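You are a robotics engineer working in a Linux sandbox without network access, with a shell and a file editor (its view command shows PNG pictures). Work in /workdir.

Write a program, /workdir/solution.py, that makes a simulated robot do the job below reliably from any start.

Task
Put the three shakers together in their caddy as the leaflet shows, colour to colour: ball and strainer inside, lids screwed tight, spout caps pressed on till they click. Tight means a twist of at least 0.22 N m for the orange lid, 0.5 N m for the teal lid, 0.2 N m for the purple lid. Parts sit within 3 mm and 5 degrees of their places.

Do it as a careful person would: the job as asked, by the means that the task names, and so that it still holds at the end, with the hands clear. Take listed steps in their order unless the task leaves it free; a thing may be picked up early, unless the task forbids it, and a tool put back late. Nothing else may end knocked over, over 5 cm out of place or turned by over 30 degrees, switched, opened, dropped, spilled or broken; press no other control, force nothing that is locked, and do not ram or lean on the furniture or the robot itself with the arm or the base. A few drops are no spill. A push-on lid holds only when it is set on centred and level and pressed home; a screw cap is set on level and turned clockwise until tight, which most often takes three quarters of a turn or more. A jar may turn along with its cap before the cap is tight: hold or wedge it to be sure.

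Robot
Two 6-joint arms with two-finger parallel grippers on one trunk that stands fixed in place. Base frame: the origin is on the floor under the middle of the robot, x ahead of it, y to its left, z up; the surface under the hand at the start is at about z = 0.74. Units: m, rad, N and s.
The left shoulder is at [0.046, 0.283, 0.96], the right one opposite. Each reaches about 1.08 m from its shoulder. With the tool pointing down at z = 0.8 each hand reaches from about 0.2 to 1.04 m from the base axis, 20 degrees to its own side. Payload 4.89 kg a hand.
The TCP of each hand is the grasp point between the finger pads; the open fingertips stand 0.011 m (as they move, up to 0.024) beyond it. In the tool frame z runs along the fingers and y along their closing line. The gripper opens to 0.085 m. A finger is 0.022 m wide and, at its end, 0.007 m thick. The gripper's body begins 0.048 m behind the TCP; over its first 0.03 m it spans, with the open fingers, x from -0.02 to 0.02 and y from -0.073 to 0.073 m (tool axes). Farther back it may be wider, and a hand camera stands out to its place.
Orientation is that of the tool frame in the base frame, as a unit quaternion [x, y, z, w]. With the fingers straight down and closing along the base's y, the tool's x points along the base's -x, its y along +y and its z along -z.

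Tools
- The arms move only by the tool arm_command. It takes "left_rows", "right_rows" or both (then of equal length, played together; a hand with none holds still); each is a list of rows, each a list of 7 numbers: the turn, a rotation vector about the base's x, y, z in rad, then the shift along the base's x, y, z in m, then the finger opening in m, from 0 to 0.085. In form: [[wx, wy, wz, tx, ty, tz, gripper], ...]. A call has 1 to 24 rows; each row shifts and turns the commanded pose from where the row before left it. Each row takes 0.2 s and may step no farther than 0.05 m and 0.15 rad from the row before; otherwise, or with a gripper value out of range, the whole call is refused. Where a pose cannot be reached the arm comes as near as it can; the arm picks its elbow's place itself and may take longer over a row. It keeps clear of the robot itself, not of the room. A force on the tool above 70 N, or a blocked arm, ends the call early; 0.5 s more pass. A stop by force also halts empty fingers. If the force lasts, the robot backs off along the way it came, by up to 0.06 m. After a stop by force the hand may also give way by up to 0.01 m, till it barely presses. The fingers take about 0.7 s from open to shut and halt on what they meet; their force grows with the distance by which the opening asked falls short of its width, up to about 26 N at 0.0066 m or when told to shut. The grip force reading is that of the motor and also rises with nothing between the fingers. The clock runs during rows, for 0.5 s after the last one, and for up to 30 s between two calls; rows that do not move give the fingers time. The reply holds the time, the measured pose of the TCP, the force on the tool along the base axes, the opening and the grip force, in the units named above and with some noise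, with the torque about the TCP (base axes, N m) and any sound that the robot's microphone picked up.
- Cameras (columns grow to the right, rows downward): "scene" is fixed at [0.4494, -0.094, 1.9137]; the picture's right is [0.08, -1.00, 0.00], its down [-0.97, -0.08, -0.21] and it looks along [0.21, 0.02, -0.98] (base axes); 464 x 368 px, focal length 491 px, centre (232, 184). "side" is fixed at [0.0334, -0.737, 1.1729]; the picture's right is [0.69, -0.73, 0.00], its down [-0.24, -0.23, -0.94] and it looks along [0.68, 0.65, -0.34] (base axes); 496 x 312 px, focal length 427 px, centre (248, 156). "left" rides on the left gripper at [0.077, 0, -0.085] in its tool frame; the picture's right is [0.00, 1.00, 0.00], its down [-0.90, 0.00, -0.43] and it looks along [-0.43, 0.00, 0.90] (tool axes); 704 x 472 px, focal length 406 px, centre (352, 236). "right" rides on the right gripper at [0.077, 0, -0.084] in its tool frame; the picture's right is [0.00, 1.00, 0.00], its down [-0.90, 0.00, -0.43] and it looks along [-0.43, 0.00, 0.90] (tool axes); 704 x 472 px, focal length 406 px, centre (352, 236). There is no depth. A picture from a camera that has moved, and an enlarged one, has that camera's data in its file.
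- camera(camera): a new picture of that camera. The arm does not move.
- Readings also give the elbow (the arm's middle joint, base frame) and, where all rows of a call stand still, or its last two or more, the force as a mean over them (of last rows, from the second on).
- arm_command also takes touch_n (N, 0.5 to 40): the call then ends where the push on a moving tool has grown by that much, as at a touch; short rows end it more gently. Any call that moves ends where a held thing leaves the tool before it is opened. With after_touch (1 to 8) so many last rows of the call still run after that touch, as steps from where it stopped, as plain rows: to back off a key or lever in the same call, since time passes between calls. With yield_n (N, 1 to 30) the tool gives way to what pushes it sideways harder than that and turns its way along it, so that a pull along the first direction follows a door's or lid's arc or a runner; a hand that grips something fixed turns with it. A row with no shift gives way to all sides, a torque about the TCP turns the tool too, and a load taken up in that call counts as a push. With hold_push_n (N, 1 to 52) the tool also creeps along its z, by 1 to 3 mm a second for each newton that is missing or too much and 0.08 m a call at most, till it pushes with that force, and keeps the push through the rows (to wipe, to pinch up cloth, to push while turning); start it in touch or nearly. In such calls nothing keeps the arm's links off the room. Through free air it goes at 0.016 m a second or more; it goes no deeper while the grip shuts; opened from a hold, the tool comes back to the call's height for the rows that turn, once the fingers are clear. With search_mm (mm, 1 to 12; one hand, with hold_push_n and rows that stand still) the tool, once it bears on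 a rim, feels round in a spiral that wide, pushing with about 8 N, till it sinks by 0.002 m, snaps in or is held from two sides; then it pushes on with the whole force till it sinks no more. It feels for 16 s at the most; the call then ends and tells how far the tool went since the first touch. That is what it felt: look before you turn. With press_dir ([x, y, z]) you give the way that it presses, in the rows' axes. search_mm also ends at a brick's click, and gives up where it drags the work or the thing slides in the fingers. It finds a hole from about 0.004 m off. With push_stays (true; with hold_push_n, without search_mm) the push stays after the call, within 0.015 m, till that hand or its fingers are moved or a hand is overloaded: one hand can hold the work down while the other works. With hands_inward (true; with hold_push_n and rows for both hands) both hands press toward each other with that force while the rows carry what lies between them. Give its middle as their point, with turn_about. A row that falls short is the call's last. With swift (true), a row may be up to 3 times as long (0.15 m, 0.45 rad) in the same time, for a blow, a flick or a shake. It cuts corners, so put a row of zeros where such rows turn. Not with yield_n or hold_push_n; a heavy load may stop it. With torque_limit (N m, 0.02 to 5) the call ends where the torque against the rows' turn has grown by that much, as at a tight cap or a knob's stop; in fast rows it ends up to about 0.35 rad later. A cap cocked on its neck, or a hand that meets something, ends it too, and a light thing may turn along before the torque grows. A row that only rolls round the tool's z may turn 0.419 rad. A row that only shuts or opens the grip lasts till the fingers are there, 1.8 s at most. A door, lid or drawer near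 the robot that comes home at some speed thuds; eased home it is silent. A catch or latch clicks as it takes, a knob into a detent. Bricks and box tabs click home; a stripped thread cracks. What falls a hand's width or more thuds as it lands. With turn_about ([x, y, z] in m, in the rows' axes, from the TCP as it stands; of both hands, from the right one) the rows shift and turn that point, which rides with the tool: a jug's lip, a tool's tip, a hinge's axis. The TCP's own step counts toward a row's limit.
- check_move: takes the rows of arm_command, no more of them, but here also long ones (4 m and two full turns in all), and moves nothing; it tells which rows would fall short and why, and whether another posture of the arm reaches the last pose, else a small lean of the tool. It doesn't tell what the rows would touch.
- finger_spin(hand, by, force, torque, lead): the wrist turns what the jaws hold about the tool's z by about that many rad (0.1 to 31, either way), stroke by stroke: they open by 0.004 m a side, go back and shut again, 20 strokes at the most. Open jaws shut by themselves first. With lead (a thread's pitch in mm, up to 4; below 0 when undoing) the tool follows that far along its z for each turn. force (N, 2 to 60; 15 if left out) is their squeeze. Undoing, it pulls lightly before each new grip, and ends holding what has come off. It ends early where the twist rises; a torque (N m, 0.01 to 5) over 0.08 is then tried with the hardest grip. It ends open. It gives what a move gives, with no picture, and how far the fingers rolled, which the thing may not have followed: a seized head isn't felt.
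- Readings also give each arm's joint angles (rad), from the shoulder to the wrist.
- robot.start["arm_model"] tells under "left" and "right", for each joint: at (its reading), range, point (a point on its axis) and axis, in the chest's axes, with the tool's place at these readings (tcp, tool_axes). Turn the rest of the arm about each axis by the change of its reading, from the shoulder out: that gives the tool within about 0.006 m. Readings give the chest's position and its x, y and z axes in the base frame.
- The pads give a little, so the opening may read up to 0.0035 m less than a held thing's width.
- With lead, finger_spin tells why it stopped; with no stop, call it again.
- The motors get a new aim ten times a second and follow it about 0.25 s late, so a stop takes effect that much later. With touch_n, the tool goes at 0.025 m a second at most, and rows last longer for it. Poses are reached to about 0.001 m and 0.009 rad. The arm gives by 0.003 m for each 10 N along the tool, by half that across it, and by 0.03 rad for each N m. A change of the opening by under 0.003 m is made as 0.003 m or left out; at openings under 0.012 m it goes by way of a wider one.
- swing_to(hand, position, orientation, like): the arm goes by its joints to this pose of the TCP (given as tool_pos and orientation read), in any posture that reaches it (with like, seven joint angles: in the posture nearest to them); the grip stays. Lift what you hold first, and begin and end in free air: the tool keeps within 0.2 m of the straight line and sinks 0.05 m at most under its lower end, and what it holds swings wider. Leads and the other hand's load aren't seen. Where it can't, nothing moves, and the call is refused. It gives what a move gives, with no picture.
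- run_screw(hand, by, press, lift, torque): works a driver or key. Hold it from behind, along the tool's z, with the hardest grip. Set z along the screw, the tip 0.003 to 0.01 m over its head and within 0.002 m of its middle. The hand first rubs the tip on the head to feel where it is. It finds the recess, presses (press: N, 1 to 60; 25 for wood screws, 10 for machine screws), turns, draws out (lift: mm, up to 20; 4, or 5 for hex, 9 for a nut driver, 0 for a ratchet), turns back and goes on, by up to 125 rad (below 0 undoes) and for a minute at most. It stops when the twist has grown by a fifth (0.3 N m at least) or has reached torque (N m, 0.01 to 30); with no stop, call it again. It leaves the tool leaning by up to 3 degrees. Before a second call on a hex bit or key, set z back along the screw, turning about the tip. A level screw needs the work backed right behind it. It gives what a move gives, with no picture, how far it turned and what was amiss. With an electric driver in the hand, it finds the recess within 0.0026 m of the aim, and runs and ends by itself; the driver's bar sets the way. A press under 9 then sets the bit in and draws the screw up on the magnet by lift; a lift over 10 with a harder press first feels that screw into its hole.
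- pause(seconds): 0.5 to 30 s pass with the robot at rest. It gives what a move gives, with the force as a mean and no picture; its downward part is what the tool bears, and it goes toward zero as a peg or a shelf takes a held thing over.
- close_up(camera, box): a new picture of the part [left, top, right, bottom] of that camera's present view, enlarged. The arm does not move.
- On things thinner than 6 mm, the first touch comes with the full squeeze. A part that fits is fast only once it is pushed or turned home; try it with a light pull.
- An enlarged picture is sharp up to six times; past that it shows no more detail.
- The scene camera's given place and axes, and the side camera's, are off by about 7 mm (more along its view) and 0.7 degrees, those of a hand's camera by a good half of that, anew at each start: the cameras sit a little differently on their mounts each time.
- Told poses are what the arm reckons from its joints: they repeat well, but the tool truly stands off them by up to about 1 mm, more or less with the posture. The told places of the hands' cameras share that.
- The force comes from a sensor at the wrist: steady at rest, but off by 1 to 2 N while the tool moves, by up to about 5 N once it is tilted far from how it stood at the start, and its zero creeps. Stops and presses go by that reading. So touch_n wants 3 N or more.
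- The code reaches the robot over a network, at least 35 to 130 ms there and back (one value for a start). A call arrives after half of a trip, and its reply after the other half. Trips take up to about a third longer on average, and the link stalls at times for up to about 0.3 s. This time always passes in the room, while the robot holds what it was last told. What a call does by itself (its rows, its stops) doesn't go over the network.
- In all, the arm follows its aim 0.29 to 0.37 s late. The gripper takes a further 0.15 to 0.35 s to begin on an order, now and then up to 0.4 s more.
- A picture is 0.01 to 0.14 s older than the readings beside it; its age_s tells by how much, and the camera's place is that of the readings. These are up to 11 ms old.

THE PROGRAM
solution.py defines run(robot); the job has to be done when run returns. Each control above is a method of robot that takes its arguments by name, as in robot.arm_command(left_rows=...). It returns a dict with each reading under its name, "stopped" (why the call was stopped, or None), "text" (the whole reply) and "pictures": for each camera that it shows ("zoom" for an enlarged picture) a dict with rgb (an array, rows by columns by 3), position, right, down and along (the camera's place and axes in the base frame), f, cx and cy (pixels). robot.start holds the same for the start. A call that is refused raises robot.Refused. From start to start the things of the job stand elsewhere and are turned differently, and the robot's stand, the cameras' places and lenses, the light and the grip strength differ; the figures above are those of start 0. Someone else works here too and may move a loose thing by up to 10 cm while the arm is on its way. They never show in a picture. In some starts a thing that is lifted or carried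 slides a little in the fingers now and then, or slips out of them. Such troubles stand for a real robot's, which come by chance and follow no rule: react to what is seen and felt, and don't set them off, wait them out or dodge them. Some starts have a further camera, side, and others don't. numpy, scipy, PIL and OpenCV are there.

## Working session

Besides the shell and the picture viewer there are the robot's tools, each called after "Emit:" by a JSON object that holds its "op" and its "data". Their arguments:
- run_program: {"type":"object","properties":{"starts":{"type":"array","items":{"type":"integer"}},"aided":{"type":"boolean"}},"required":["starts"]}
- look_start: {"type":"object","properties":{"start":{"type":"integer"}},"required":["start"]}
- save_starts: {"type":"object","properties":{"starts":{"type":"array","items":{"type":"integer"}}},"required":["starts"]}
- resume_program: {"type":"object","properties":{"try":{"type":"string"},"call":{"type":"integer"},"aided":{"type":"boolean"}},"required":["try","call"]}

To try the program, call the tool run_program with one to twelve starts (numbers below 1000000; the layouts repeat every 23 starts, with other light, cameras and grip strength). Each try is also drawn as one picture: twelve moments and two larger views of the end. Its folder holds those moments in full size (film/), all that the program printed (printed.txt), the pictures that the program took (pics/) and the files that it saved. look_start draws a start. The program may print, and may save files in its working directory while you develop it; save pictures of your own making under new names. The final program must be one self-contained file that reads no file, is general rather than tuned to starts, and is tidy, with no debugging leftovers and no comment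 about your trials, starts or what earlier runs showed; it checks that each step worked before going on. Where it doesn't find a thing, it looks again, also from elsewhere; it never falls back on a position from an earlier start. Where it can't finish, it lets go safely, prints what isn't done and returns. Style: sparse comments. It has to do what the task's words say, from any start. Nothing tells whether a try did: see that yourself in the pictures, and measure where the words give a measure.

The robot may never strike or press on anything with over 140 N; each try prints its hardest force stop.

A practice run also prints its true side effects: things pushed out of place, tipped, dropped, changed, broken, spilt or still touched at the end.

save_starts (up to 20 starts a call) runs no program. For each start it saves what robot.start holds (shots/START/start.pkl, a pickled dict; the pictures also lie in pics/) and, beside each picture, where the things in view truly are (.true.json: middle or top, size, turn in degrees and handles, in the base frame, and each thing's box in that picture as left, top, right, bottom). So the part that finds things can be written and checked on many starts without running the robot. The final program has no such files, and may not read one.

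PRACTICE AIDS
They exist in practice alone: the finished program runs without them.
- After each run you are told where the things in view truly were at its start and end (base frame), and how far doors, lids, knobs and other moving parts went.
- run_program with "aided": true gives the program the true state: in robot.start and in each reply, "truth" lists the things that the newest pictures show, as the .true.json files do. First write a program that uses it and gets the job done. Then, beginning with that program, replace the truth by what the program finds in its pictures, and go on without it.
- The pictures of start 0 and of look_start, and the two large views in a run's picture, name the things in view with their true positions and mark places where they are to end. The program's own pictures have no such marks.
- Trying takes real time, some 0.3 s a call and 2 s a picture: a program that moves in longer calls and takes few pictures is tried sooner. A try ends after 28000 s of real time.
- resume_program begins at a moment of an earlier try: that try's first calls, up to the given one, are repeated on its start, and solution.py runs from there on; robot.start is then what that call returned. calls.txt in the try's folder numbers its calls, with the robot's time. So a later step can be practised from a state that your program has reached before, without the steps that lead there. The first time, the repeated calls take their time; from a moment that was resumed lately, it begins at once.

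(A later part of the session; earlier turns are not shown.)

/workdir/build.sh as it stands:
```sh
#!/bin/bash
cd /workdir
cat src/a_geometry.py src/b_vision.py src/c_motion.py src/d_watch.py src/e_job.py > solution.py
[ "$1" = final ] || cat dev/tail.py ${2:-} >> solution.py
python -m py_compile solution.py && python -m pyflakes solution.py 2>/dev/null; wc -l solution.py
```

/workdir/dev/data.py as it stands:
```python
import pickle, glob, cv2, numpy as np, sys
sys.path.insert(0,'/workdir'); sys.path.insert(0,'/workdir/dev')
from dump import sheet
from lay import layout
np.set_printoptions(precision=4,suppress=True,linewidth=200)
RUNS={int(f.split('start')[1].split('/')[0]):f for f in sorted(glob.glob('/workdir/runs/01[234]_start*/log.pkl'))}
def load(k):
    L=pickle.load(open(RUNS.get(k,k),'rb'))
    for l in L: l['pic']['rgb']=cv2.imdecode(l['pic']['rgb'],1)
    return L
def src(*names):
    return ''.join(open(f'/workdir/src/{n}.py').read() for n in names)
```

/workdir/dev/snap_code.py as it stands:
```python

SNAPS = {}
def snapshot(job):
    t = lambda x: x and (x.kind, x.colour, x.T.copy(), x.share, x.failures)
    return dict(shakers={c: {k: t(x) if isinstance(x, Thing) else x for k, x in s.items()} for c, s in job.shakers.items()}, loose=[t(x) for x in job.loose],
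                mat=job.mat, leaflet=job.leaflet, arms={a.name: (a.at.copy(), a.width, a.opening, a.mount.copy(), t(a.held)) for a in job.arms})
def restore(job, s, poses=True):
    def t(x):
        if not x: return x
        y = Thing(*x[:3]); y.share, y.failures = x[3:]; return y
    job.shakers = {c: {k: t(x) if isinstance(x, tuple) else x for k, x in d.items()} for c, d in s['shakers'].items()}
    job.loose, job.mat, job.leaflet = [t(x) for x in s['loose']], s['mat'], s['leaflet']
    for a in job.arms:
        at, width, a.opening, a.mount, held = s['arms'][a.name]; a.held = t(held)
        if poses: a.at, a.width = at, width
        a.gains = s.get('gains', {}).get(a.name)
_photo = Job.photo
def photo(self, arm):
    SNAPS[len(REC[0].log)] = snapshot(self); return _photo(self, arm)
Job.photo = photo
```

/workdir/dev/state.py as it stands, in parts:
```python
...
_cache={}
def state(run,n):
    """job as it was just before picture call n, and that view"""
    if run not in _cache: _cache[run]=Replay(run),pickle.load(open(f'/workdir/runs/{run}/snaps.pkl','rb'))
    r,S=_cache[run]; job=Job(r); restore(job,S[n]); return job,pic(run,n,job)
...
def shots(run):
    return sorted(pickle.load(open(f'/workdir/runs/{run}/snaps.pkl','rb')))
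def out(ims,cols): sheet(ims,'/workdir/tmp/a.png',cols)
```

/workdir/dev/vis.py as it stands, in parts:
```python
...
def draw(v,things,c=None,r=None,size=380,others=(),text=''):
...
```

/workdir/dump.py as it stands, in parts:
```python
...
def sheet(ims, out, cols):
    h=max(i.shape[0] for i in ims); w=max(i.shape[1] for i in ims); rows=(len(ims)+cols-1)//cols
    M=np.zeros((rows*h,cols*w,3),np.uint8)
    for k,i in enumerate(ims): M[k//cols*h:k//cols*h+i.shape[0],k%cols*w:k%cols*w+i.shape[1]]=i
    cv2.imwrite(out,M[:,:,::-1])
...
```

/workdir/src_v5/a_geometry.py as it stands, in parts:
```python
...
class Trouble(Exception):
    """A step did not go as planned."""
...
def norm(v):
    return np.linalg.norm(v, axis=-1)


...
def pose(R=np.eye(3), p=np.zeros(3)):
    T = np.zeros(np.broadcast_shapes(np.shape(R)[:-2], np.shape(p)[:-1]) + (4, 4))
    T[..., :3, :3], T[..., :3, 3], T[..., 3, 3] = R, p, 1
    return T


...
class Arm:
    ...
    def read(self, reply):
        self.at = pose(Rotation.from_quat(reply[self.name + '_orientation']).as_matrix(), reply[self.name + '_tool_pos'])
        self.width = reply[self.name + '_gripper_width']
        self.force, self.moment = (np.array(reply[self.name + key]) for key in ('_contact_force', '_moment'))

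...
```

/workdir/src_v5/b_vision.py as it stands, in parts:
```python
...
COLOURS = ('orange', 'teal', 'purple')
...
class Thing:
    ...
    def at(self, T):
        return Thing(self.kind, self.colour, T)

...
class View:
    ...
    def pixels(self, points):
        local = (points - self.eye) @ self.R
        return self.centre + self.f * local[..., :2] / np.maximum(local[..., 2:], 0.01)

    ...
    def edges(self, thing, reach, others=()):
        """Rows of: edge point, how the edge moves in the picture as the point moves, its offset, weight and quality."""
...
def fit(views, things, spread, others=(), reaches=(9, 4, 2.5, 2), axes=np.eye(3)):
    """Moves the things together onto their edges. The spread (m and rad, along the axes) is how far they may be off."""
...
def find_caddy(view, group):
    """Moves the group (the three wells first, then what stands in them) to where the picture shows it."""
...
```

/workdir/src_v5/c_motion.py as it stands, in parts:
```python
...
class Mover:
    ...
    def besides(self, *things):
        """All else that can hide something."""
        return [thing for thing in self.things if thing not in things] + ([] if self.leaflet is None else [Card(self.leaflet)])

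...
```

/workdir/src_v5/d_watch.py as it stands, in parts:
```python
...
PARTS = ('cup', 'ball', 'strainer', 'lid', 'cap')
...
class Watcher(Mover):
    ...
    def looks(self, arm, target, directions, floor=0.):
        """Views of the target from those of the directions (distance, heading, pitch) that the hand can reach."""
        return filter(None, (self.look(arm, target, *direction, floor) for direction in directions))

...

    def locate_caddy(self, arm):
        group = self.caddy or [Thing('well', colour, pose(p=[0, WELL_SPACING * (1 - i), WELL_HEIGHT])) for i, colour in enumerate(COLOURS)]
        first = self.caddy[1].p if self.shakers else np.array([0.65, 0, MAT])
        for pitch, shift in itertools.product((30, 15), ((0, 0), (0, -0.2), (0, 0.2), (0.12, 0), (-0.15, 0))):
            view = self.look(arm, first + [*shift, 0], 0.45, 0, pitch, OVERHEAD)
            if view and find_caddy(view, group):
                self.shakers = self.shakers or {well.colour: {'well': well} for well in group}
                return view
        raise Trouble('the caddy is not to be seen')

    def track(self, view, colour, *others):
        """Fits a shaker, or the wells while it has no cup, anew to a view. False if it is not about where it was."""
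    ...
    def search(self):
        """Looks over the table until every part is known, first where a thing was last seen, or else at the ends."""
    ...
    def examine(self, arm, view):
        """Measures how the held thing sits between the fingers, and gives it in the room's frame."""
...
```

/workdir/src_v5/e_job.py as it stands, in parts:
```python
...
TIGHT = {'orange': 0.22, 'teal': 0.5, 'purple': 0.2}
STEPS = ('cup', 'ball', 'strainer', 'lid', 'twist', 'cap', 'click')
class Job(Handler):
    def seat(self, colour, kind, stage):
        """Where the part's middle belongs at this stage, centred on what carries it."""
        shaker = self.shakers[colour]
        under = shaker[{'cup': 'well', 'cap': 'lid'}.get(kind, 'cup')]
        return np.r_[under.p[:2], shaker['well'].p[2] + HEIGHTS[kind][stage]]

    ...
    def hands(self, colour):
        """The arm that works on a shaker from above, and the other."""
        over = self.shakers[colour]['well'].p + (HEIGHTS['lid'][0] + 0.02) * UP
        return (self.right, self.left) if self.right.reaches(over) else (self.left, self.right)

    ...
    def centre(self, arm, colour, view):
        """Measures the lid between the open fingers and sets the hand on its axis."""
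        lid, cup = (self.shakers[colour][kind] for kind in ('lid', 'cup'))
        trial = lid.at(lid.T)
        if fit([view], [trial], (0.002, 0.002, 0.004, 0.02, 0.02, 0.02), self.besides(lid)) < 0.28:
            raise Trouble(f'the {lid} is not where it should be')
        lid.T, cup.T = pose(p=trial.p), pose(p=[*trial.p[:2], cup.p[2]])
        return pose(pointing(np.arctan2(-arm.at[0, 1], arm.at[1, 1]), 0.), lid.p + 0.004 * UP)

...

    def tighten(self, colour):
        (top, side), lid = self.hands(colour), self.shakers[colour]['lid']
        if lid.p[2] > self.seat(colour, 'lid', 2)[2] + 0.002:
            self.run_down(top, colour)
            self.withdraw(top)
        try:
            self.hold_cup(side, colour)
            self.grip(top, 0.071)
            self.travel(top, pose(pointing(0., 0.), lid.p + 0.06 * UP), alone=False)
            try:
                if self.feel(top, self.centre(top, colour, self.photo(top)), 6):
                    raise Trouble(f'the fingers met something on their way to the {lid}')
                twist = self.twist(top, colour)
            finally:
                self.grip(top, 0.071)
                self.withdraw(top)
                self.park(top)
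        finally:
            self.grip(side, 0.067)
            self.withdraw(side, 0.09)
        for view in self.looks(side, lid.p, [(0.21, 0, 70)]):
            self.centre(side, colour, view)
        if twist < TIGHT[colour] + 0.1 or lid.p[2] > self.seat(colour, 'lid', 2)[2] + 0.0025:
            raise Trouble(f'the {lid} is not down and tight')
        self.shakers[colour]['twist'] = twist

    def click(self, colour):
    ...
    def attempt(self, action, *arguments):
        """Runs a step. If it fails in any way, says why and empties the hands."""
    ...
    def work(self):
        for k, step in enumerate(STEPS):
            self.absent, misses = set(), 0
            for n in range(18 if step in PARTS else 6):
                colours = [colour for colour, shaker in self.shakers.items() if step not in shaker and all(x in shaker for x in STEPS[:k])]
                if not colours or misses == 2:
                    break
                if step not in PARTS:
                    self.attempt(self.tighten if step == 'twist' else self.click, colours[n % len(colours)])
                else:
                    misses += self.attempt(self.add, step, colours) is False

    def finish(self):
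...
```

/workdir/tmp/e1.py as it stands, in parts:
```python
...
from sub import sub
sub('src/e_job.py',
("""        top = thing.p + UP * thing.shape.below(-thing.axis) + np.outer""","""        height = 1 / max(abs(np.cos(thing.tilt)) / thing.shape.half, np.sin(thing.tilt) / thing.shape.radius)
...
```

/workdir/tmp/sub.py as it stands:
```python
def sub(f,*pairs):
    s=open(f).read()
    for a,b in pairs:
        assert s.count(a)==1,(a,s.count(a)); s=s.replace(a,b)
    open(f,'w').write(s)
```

View /workdir/runs/030_start50046/film.png

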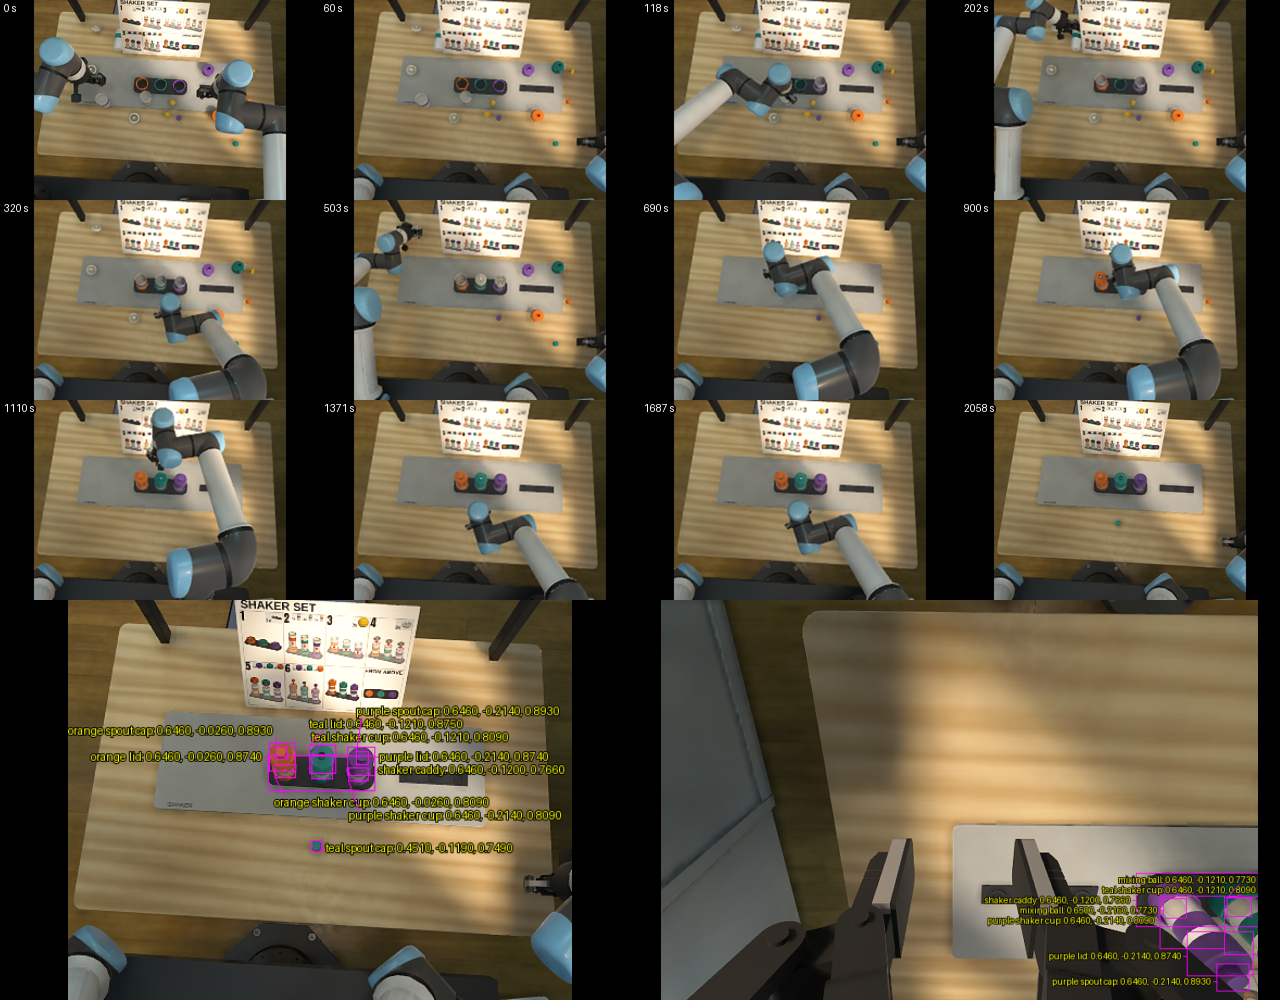

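```bash
cd /workdir; python3 - <<'E'
import sys,cv2; sys.path.insert(0,'/workdir'); from dump import sheet
ims=[cv2.imread(f'runs/030_start50046/pics/{n}_right.png')[:,:,::-1].copy() for n in (662,664,666,702)]
sheet(ims,'tmp/a.png',2)
E
cat runs/030_start50046/pics/662_right.json; cat dev/replay.py
```

```text
{"position": [0.6317, -0.1225, 1.0535], "right": [-0.0005, 1.0, -0.0014], "down": [0.9641, 0.0009, 0.2656], "along": [0.2656, -0.0012, -0.9641], "f": 405.9, "cx": 352.0, "cy": 236.0, "age_s": 0.04}# open-loop replay of a recorded try through the present source
import sys, pickle, cv2, numpy as np
sys.path.insert(0,'/workdir/dev'); from pics import files
class End(BaseException): pass
class Replay:
    class Refused(Exception): pass
    def __init__(s,run,stop=None):
        s.log=pickle.load(open(f'/workdir/runs/{run}/log.pkl','rb')); s.start=s.log[0][2]; s.i=0; s.stop=stop or len(s.log)-1
        s.F=dict(zip([i for i,x in enumerate(s.log) if x[0]=='camera'][::-1],list(files(run).values())))
    def __getattr__(s,name):
        def call(**k):
            s.i+=1
            if s.i>s.stop: raise End('stop')
            n,k0,r=s.log[s.i]
            if n!=name or set(k)!=set(k0): raise End(f'diverged at {s.i}: {name} {list(k)} vs {n} {list(k0)}')
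            if isinstance(r,str): raise s.Refused(r)
            if n=='camera':
                r=dict(r); c=k['camera']; r['pictures']={c:dict(r['pictures'][c],rgb=cv2.imread(s.F[s.i])[:,:,::-1].copy())}
            return r
        return call
def play(run,stop=None,own=True):
    G={'REPLAY':1,'__name__':'sol'}
    exec(compile(open(f'/workdir/runs/{run}/solution.py' if own else '/workdir/solution.py').read(),'sol','exec'),G)
    jobs=[]; init=G['Job'].__init__
    def new(self,r): init(self,r); jobs.append(self)
    G['Job'].__init__=new
    try: G['run'](Replay(run,stop))
    except End as e:
        print(e); tb=e.__traceback__; G['frames']={}
        while tb: G['frames'][tb.tb_frame.f_code.co_name]=tb.tb_frame.f_locals; tb=tb.tb_next
    return jobs[0],G
def drawer(G):
    s=open('/workdir/dev/vis.py').read(); exec(s[s.index('def draw'):].replace('v.rgb.copy()','v.image.clip(0,255).astype(np.uint8)'),G); return G['draw']
sys.path.insert(0,'/workdir'); from dump import sheet
```

View /workdir/tmp/a.png

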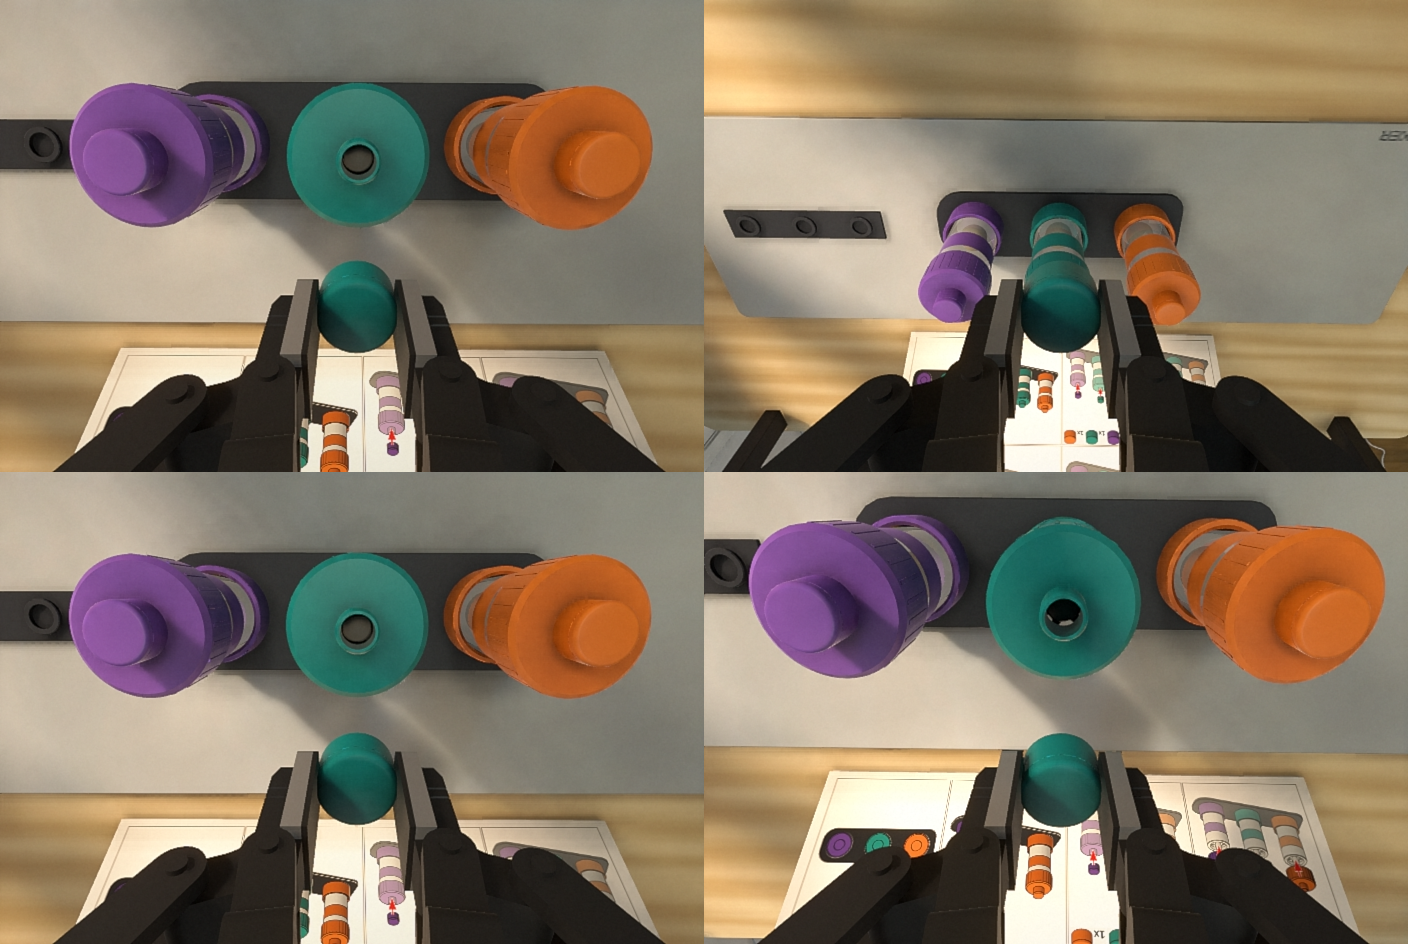

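```bash
cd /workdir; cp solution.py final_v1.py; ./build.sh
```

```text
1629 solution.py
```

Emit:
{"op": "run_program", "data": {"starts": [50046]}}

```text
start 50046: the program ran to its end; ended at 2601 s after 1338 calls; force stops 0; side effects: none; picture: runs/031_start50046/film.png
truly, at the start (base frame, m): shaker caddy middle [0.645, -0.12, 0.766], turned -90.0 degrees; orange shaker cup middle [0.561, -0.054, 0.803], turned -95.0 degrees; mixing ball middle [0.496, -0.162, 0.755], turned -147.0 degrees; white strainer middle [0.469, 0.005, 0.751], turned 38.0 degrees; teal shaker cup middle [0.887, 0.119, 0.765], turned 83.0 degrees; mixing ball middle [0.557, -0.185, 0.763], turned -178.0 degrees; white strainer middle [0.954, 0.255, 0.752], turned 180.0 degrees; purple shaker cup middle [0.537, 0.156, 0.803], turned -44.0 degrees; mixing ball middle [0.757, -0.602, 0.755], turned 107.0 degrees; white strainer middle [0.712, 0.252, 0.759], turned 26.0 degrees; orange lid middle [0.504, -0.416, 0.767], turned 35.0 degrees; orange spout cap middle [0.59, -0.582, 0.749], turned -82.0 degrees; teal lid middle [0.769, -0.523, 0.77], turned -57.0 degrees; teal spout cap middle [0.37, -0.511, 0.749], turned -79.0 degrees; purple lid middle [0.743, -0.366, 0.77], turned -134.0 degrees; purple spout cap middle [0.483, -0.223, 0.749], turned 46.0 degrees
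truly, at the end (base frame, m): shaker caddy middle [0.646, -0.121, 0.766], turned -90.0 degrees; orange shaker cup middle [0.647, -0.026, 0.809], turned 164.0 degrees; mixing ball middle [0.647, -0.029, 0.773], turned 46.0 degrees; white strainer middle [0.645, -0.121, 0.867], turned -70.0 degrees; teal shaker cup middle [0.646, -0.121, 0.809], turned -106.0 degrees; mixing ball middle [0.646, -0.119, 0.773], turned 8.0 degrees; purple shaker cup middle [0.647, -0.216, 0.809], turned -158.0 degrees; mixing ball middle [0.646, -0.222, 0.773], turned 25.0 degrees; white strainer middle [0.647, -0.217, 0.867], turned -105.0 degrees; orange lid middle [0.647, -0.026, 0.874], turned 38.0 degrees; orange spout cap middle [0.647, -0.026, 0.893], turned -34.0 degrees; teal lid middle [0.646, -0.121, 0.875], turned -17.0 degrees; teal spout cap middle [0.451, -0.121, 0.749], turned -28.0 degrees; purple lid middle [0.647, -0.216, 0.874], turned -131.0 degrees; purple spout cap middle [0.647, -0.216, 0.893], turned 22.0 degrees
there is no room to grasp the teal cup
the caddy is not to be seen
the caddy is not to be seen
the caddy is not to be seen
the caddy is not to be seen
the caddy is not to be seen
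the caddy is not to be seen
the caddy is not to be seen
the caddy is not to be seen
the caddy is not to be seen
the caddy is not to be seen
the caddy is not to be seen
the caddy is not to be seen
the caddy is not to be seen
the caddy is not to be seen
the caddy is not to be seen
the caddy is not to be seen
orange shaker: done, lid tight at 0.70 N m
teal shaker: not done: cap, click
purple shaker: done, lid tight at 0.77 N m
[sim 2601 s, calls 1339, pictures 396, real 3376 s, cpu 528 s]
```

```bash
cd /workdir; R=runs/031_start50046; grep -n "well\|mounts" $R/trace.txt | head -5| cut -c1-260; grep "strainer" $R/trace.txt | grep "confirm\|id 1\|pick" | cut -c1-130; awk '/tighten teal/{f=1} f' $R/trace.txt | cut -c1-140 | grep -v "HEARD\|STOP" | head -24;  grep -m1 -A14 "aim right teal" <(awk '/add cap/{f=1} f' $R/trace.txt) | cut -c1-140
```

```text
5:  28   48.8   mat T[ 0.6606 -0.1212  0.    ] z[0. 0. 1.] y[0. 1. 0.] leaflet T[ 0.8206 -0.1152  0.    ] z[0. 0. 1.] y[0.01 1.   0.  ] mounts [ 0.0009  0.0023  0.0014 -0.001  -0.0015 -0.0008] [-0.0015 -0.0008 -0.0041 -0.008  -0.0007 -0.0009]
6:  28   48.8   <orange well [ 0.6438 -0.0253  0.7684] tilt 0.0 sh 0.00>
7:  28   48.8   <teal well [ 0.644  -0.1203  0.7684] tilt 0.0 sh 0.00>
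8:  28   48.8   <purple well [ 0.6441 -0.2153  0.7684] tilt 0.0 sh 0.00>
 200  391.8   pick left <white strainer [0.7151 0.2526 0.7556] tilt 0.9 sh 0.89>
 218  429.5   confirm left purple strainer
 221  433.0     id 1 <white strainer [ 0.6436 -0.2169  0.8676] tilt 0.6 sh 0.38> lead -10
 223  435.3   pick left <white strainer [0.4684 0.0042 0.7502] tilt 0.0 sh 0.96>
 240  466.4   confirm left teal strainer
 243  469.9     id 1 <white strainer [ 0.6445 -0.1203  0.8664] tilt 0.4 sh 0.75> lead 45
 243  469.9   pick left <white strainer [0.9507 0.2549 0.7536] tilt 151.1 sh 0.71>
 260  507.1   pick left <white strainer [0.7204 0.1593 0.7584] tilt 0.0 sh 0.00>
 279  544.0   confirm left orange strainer
 282  547.1     id 1 <white strainer [ 0.6443 -0.0256  0.866 ] tilt 0.3 sh 0.82> lead 55
 469  862.1 tighten teal
 469  862.1   run_down right teal
 472  872.1     centre right teal view
 472  872.1       -> T[ 0.6467 -0.1219  0.8838] z[ 0.  0. -1.] y[-0.  1.  0.]
 475  877.8     centre right teal view
 475  877.8       -> T[ 0.6466 -0.1214  0.8841] z[ 0.  0. -1.] y[ 0.02 -1.    0.  ]
 480  886.4     centre right teal view
 480  886.4       -> T[ 0.6469 -0.1217  0.8809] z[ 0.  0. -1.] y[ 0.49 -0.87  0.  ]
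 482  890.2     centre right teal view
 482  890.2       -> T[ 0.6468 -0.1218  0.8808] z[ 0.  0. -1.] y[ 0.02 -1.    0.  ]
 487  899.0     centre right teal view
 487  899.0       -> T[ 0.6469 -0.1212  0.8783] z[ 0.  0. -1.] y[ 0.49 -0.87  0.  ]
 489  902.9   hold_cup left teal
 493  914.3     track view teal
 493  914.3       -> True
 497  924.4   centre right teal view
 497  924.4     -> T[ 0.6468 -0.1209  0.878 ] z[ 0.  0. -1.] y[-0.01  1.    0.  ]
 498  927.8   twist right teal
 500  929.0     centre right teal view
 500  929.0       -> T[ 0.6468 -0.1209  0.8787] z[ 0.  0. -1.] y[-0.43  0.9   0.  ]
 524  951.4     -> 0.8900
 531  962.7   centre left teal view
 531  962.7     -> T[ 0.6528 -0.121   0.8724] z[ 0.  0. -1.] y[0. 1. 0.]
 531  962.7 add cap [orange, teal, purple]
 594 1083.6   aim right teal
 596 1089.2     examine right view
 596 1089.2       -> <teal cap [ 0.6879 -0.1205  0.9346] tilt 0.3 sh 0.79>
 596 1089.2     track view teal <teal cap [ 0.6879 -0.1205  0.9346] tilt 0.3 sh 0.79>
 596 1089.2       -> False
 596 1089.2     locate_caddy right
 608 1113.5       -> view
 608 1113.5     -> False
 608 1113.5   aim right teal
 610 1117.1     examine right view
 610 1117.1       -> <teal cap [ 0.6894 -0.1219  0.9353] tilt 0.5 sh 0.79>
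 610 1117.1     track view teal <teal cap [ 0.6894 -0.1219  0.9353] tilt 0.5 sh 0.79>
 610 1117.1       -> False
 610 1117.1     locate_caddy right
 630 1156.5       !!! the caddy is not to be seen
```

```bash
cd /workdir; export OMP_NUM_THREADS=1; cat > tmp/t22.py <<'E'
import sys; sys.path.insert(0,'/workdir/dev')
from state import *
run='031_start50046'
job,v=state(run,531); lid=job.shakers['teal']['lid']; print(lid.p, v.eye, [job.shakers[c]['lid'].p for c in COLOURS])
a=draw(v,[lid]) if False else None
ims=[]
def show(t):
    im=v.image.clip(0,255).astype(np.uint8).copy(); big=cv2.resize(im,None,fx=3,fy=3,interpolation=cv2.INTER_CUBIC)
    rows=v.edges(t,2,job.besides(lid))
    for r in rows:
        p=(v.pixels(r[:3])+0.5)*3; cv2.circle(big,tuple(p.astype(int).tolist()),2,(0,255,0) if r[8]>.5 and abs(r[6])<1 else (255,0,0),-1)
    c=(v.pixels(t.p)*3).astype(int); ims.append(big[max(c[1]-270,0):c[1]+330,c[0]-300:c[0]+300])
show(lid)
for reaches in ((9,4,2.5,2),(4,2.5,2)):
    t=lid.at(lid.T); print(reaches,fit([v],[t],(0.002, 0.002, 0.004, 0.02, 0.02, 0.02), job.besides(lid),reaches),t.p)
    if reaches[0]==9: show(t)
out(ims,2)
E
python3 tmp/t22.py; python3 - <<'E'
import glob,re,numpy as np
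D=[]
for f in glob.glob('/workdir/runs/02[3-9]*/trace.txt'):
    L=open(f).read().split('\n'); last=None
    for i,l in enumerate(L[:-1]):
        m=re.search(r'( +)centre (\w+) (\w+)',l); n=re.search(r'-> T\[([^\]]*)\]',L[i+1])
        if m and n:
            p=np.array(n[1].split(),float)
            if last is not None and last[0]!=m[2] and last[1]==m[3]: D.append((*(1000*(p-last[2])),f,l[:5]))
            last=m[2],m[3],p
A=np.array([d[:3] for d in D]); print(len(A),A.mean(0),A.std(0))
for i in np.argsort(-np.linalg.norm(A,axis=1))[:12]: print(A[i].round(1),D[i][3:])
E
```

```text
[ 0.6468 -0.1209  0.8747] [ 0.4503 -0.1202  0.9474] [array([ 0.6454, -0.0253,  0.8737]), array([ 0.6468, -0.1209,  0.8747]), array([ 0.6459, -0.2157,  0.8738])]
(9, 4, 2.5, 2) 0.3614685655444678 [ 0.6528 -0.121   0.8684]
(4, 2.5, 2) 0.42859552442586213 [ 0.6451 -0.1214  0.8735]
187 [-0.50748663  0.00695187 -0.55721925] [1.2715091  0.904596   0.57579405]
[-4.7 -1.  -1. ] ('/workdir/runs/024_start1015/trace.txt', ' 466 ')
[-3.3 -1.3 -0.7] ('/workdir/runs/025_start1012/trace.txt', ' 503 ')
[-3.4 -0.2 -1.2] ('/workdir/runs/027_start50023/trace.txt', ' 545 ')
[-2.7 -1.5 -1.1] ('/workdir/runs/029_start50008/trace.txt', ' 376 ')
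[ 1.3 -2.7 -1.3] ('/workdir/runs/029_start50012/trace.txt', ' 419 ')
[-2.3 -2.  -0.7] ('/workdir/runs/025_start1012/trace.txt', ' 427 ')
[2.6 0.2 1.7] ('/workdir/runs/027_start50021/trace.txt', ' 462 ')
[-2.4 -1.9 -0.5] ('/workdir/runs/023_start275/trace.txt', ' 428 ')
[-2.1 -1.8 -0.9] ('/workdir/runs/023_start236/trace.txt', ' 539 ')
[-2.8  0.4 -0.5] ('/workdir/runs/024_start1031/trace.txt', ' 484 ')
[-2.6 -0.8 -0.8] ('/workdir/runs/024_start1029/trace.txt', ' 433 ')
[-2.6  1.1 -0.1] ('/workdir/runs/024_start1015/trace.txt', ' 335 ')
```

View /workdir/tmp/a.png

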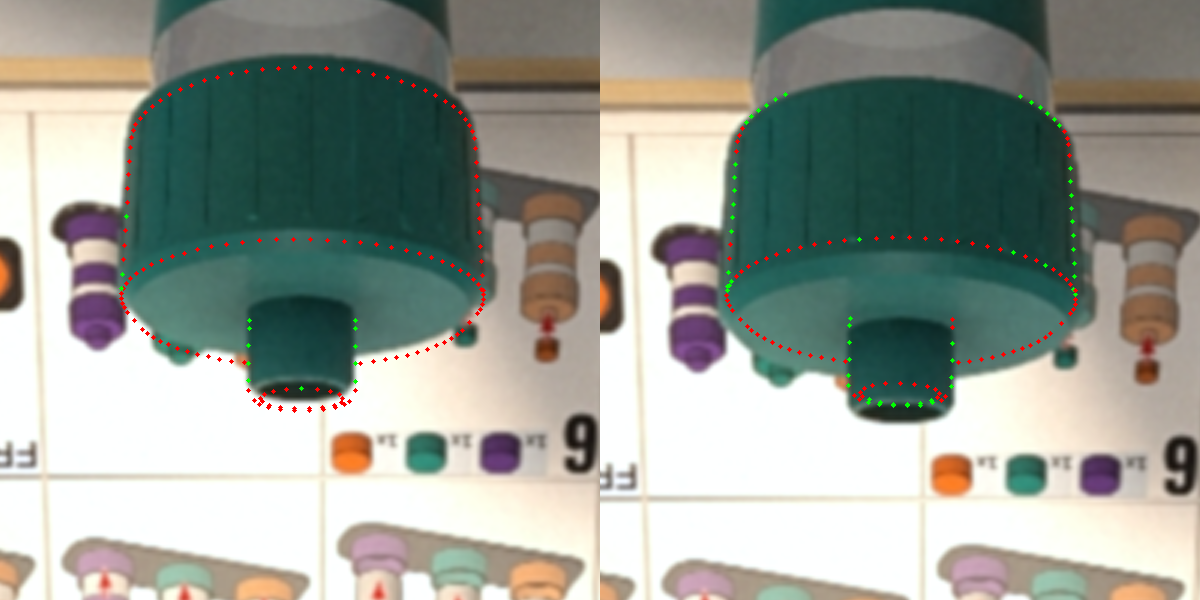

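```bash
cd /workdir; export OMP_NUM_THREADS=1; cat > tmp/t23.py <<'E'
import sys,glob,re,os; sys.path.insert(0,'/workdir/dev')
from state import *
M=sys.modules['state']; D=[]
for f in sorted(glob.glob('/workdir/runs/02[4-9]*/trace.txt')+glob.glob('/workdir/runs/031*/trace.txt'))[int(sys.argv[1])::2]:
    run=f.split('/')[-2]; L=open(f).read().split('\n'); last=None
    if run.startswith(('026','028')): continue
    for i,l in enumerate(L[:-1]):
        m=re.search(r'centre (\w+) (\w+)',l)
        if m:
            if last and last[0]!=m[1] and last[1]==m[2]:
                job,v=state(run,int(l[:5])); lid=job.shakers[m[2]]['lid']; z=job.seat(m[2],'lid',2)[2]; row=[1000*(lid.p[2]-z)]
                for spread,axes in (((0.002, 0.002, 0.004, 0.02, 0.02, 0.02),np.eye(3)),((0.004,0.004,2e-4,0.02,0.02,0.02),v.R),((0.004,0.004,5e-4,0.02,0.02,0.02),v.R)):
                    t=lid.at(lid.T); s=fit([v],[t],spread,job.besides(lid),axes=axes); row+=[s,1000*(t.p[2]-z)]
                print(run,l[:5],m[2],*np.round(row,2),flush=True)
            last=m[1],m[2]
    M._cache.clear()
E
python3 tmp/t23.py 0 > tmp/m1.txt & python3 tmp/t23.py 1 > tmp/m2.txt; wait; python3 - <<'E'
import numpy as np
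L=[l.split() for f in ('tmp/m1.txt','tmp/m2.txt') for l in open(f)]; A=np.array([l[3:] for l in L],float); print(len(A))
np.set_printoptions(precision=2,suppress=True)
print(np.percentile(A,[0,2,10,50,90,98,100],axis=0))
for i in list(np.argsort(A[:,3])[:5])+list(np.argsort(-abs(A[:,4]))[:4]): print(L[i])
E
```

```text
145
[[-0.66  0.36 -5.5   0.41 -1.81  0.41 -1.48]
 [-0.51  0.66 -0.8   0.54 -1.09  0.57 -1.01]
 [-0.13  0.7  -0.56  0.66 -0.87  0.68 -0.71]
 [ 0.53  0.78 -0.07  0.74 -0.2   0.76 -0.14]
 [ 1.01  0.83  0.28  0.81  0.36  0.82  0.28]
 [ 1.18  0.86  0.55  0.83  0.64  0.84  0.53]
 [ 1.56  0.87  1.09  0.86  1.67  0.86  1.46]]
['031_start50046', '531', 'teal', '0.86', '0.36', '-5.5', '0.41', '-0.88', '0.41', '-0.78']
['024_start1015', '466', 'teal', '0.54', '0.71', '-0.41', '0.44', '-1.81', '0.51', '-1.48']
['025_start1012', '503', 'teal', '0.63', '0.66', '-0.11', '0.53', '-1.05', '0.57', '-0.79']
['027_start50023', '545', 'teal', '0.67', '0.68', '-0.52', '0.54', '-1.47', '0.59', '-1.21']
['027_start50019', '490', 'teal', '0.42', '0.58', '0.25', '0.55', '-0.12', '0.57', '-0.01']
['024_start1015', '466', 'teal', '0.54', '0.71', '-0.41', '0.44', '-1.81', '0.51', '-1.48']
['027_start50021', '462', 'purple', '-0.66', '0.8', '1.09', '0.72', '1.67', '0.76', '1.46']
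['027_start50023', '545', 'teal', '0.67', '0.68', '-0.52', '0.54', '-1.47', '0.59', '-1.21']
['027_start50021', '398', 'orange', '-0.23', '0.85', '0.69', '0.76', '1.27', '0.8', '1.05']
```

```bash
cd /workdir; export OMP_NUM_THREADS=1; cat > tmp/e2.py <<'E'
import sys; sys.path.insert(0,'/workdir/tmp')
from sub import sub
sub('src/e_job.py',
("""        for view in self.looks(side, lid.p, [(0.21, 0, 70)]):
            self.centre(side, colour, view)
        if twist < TIGHT[colour] + 0.1 or lid.p[2] > self.seat(colour, 'lid', 2)[2] + 0.0025:
            raise Trouble(f'the {lid} is not down and tight')
        self.shakers[colour]['twist'] = twist
""","""        if twist < TIGHT[colour] + 0.1 or not self.is_down(side, colour):
            raise Trouble(f'the {lid} is not down and tight')
        self.shakers[colour]['twist'] = twist
"""),
("""    def tighten(self, colour):
""","""    def is_down(self, arm, colour):
        \"\"\"Looks from the side whether the lid sits as low as it should.\"\"\"
        lid = self.shakers[colour]['lid']
        for view in self.looks(arm, lid.p, [(0.21, heading, 70) for heading in (0, 40, -40)]):
            trial = lid.at(lid.T)
            share = fit([view], [trial], (0.004, 0.004, 0.0005, 0.02, 0.02, 0.02), self.besides(lid), axes=view.R)
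            if share > 0.28 and abs(trial.p[2] - self.seat(colour, 'lid', 2)[2]) < 0.0025:
                return True
        return False

    def tighten(self, colour):
"""),
("""        lid.T, cup.T = pose(p=trial.p), pose(p=[*trial.p[:2], cup.p[2]])
""","""        height = max(trial.p[2], self.seat(colour, 'lid', 2)[2] - 0.001)
        lid.T, cup.T = (pose(p=[*trial.p[:2], z]) for z in (height, cup.p[2]))
"""),
("""        for k, step in enumerate(STEPS):
""","""        \"\"\"Goes through the steps in their order, and then once more for what is left.\"\"\"
        for k, step in 2 * list(enumerate(STEPS)):
"""),
("""                if step not in PARTS:
                    self.attempt(self.tighten if step == 'twist' else self.click, colours[n % len(colours)])
                else:
                    misses += self.attempt(self.add, step, colours) is False
""","""                if step in PARTS:
                    misses += self.attempt(self.add, step, colours) is False
                else:
                    colour = colours[n % len(colours)]
                    self.attempt(self.tighten if step == 'twist' else self.click, colour)
                    if step not in self.shakers[colour]:
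                        self.attempt(self.locate_caddy, self.hands(colour)[0])
"""))
sub('src/d_watch.py',
("""    def locate_caddy(self, arm):
""","""    def locate_caddy(self, arm):
        \"\"\"Finds the caddy afresh, taking what stands in a well as centred on it.\"\"\"
        for shaker, kind in itertools.product(self.shakers.values(), PARTS):
            if kind in shaker:
                shaker[kind].T = pose(p=[*shaker['well'].p[:2], shaker[kind].p[2]])
"""))
E
python3 tmp/e2.py; cat > tmp/t24.py <<'E'
import sys; sys.path.insert(0,'/workdir/dev')
from state import *
run='031_start50046'
for n in [k for k in shots(run) if 596<=k<=630]:
    job,v=state(run,n)
    for shaker, kind in itertools.product(job.shakers.values(), PARTS):
        if kind in shaker: shaker[kind].T = pose(p=[*shaker['well'].p[:2], shaker[kind].p[2]])
    lid=job.shakers['teal']['lid']; lid.T=pose(p=[*lid.p[:2],job.seat('teal','lid',2)[2]-0.001])
    if v.eye[2]<1.08 and v.eye[0]>0.6: print(n,'track',job.track(v,'teal',job.examine(v.arm,v)),lid.p)
    else:
        g=job.caddy; ok=find_caddy(v,g); print(n,v.eye,ok,g[1].p, fit([v],[t.at(t.T) for t in g],(0.02, 0.02, 0.003, 1e-4, 1e-4, 0.1)))
E
python3 tmp/t24.py
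```

```text
596 track True [ 0.6455 -0.1212  0.8729]
598 [ 0.4162 -0.1227  1.1612] True [ 0.6457 -0.1216  0.7684] 0.7394935644792938
600 [ 0.4173 -0.3214  1.1616] True [ 0.6465 -0.1215  0.7684] 0.7935151017742197
602 [0.4158 0.0779 1.161 ] True [ 0.6453 -0.1215  0.7684] 0.7225479876588706
604 [ 0.5368 -0.1219  1.162 ] True [ 0.6464 -0.1213  0.7684] 0.7056102697694839
606 [ 0.2668 -0.1223  1.161 ] False [ 0.6438 -0.1206  0.7684] 0.4369853787979896
608 [ 0.5256 -0.1216  1.2064] True [ 0.6462 -0.1217  0.7684] 0.6894375936599256
610 track True [ 0.6454 -0.1211  0.8729]
612 [ 0.4182 -0.1229  1.1623] True [ 0.6456 -0.1216  0.7684] 0.728895857750739
614 [ 0.418  -0.3217  1.1609] True [ 0.6466 -0.1216  0.7684] 0.7893457481383077
616 [0.4172 0.0768 1.1611] True [ 0.645  -0.1216  0.7684] 0.716411636626368
618 [ 0.5391 -0.1236  1.1615] True [ 0.6461 -0.1213  0.7684] 0.7117123704331036
620 [ 0.2687 -0.1232  1.1609] False [ 0.6454 -0.1215  0.7684] 0.4249367633395113
622 [ 0.5275 -0.1224  1.2074] True [ 0.6461 -0.1216  0.7684] 0.6936167705441388
624 [ 0.527  -0.3218  1.2066] True [ 0.6466 -0.1218  0.7684] 0.7498253662211218
626 [0.5273 0.0762 1.2072] True [ 0.6454 -0.1215  0.7684] 0.6977790416481429
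628 [ 0.559  -0.1227  1.1729] True [ 0.6461 -0.1213  0.7684] 0.682843923565431
630 [ 0.378  -0.123   1.2067] False [ 0.6454 -0.1215  0.7684] 0.584381633759701
```

```bash
cd /workdir; export OMP_NUM_THREADS=1; ./build.sh; cp -r src src_v6; python3 tmp/stress.py 'range(300,303)'
```

```text
1646 solution.py
Traceback (most recent call last):
  File "/workdir/tmp/stress.py", line 86, in <module>
    job,c=layout(seed); t0=time.time(); job.work()
                                        ~~~~~~~~^^
  File "<string>", line 1531, in work
  File "/workdir/tmp/stress.py", line 50, in attempt
    try: return action(*a)
                ~~~~~~^^^^
  File "<string>", line 1474, in tighten
  File "<string>", line 1449, in is_down
AttributeError: 'tuple' object has no attribute 'R'
```

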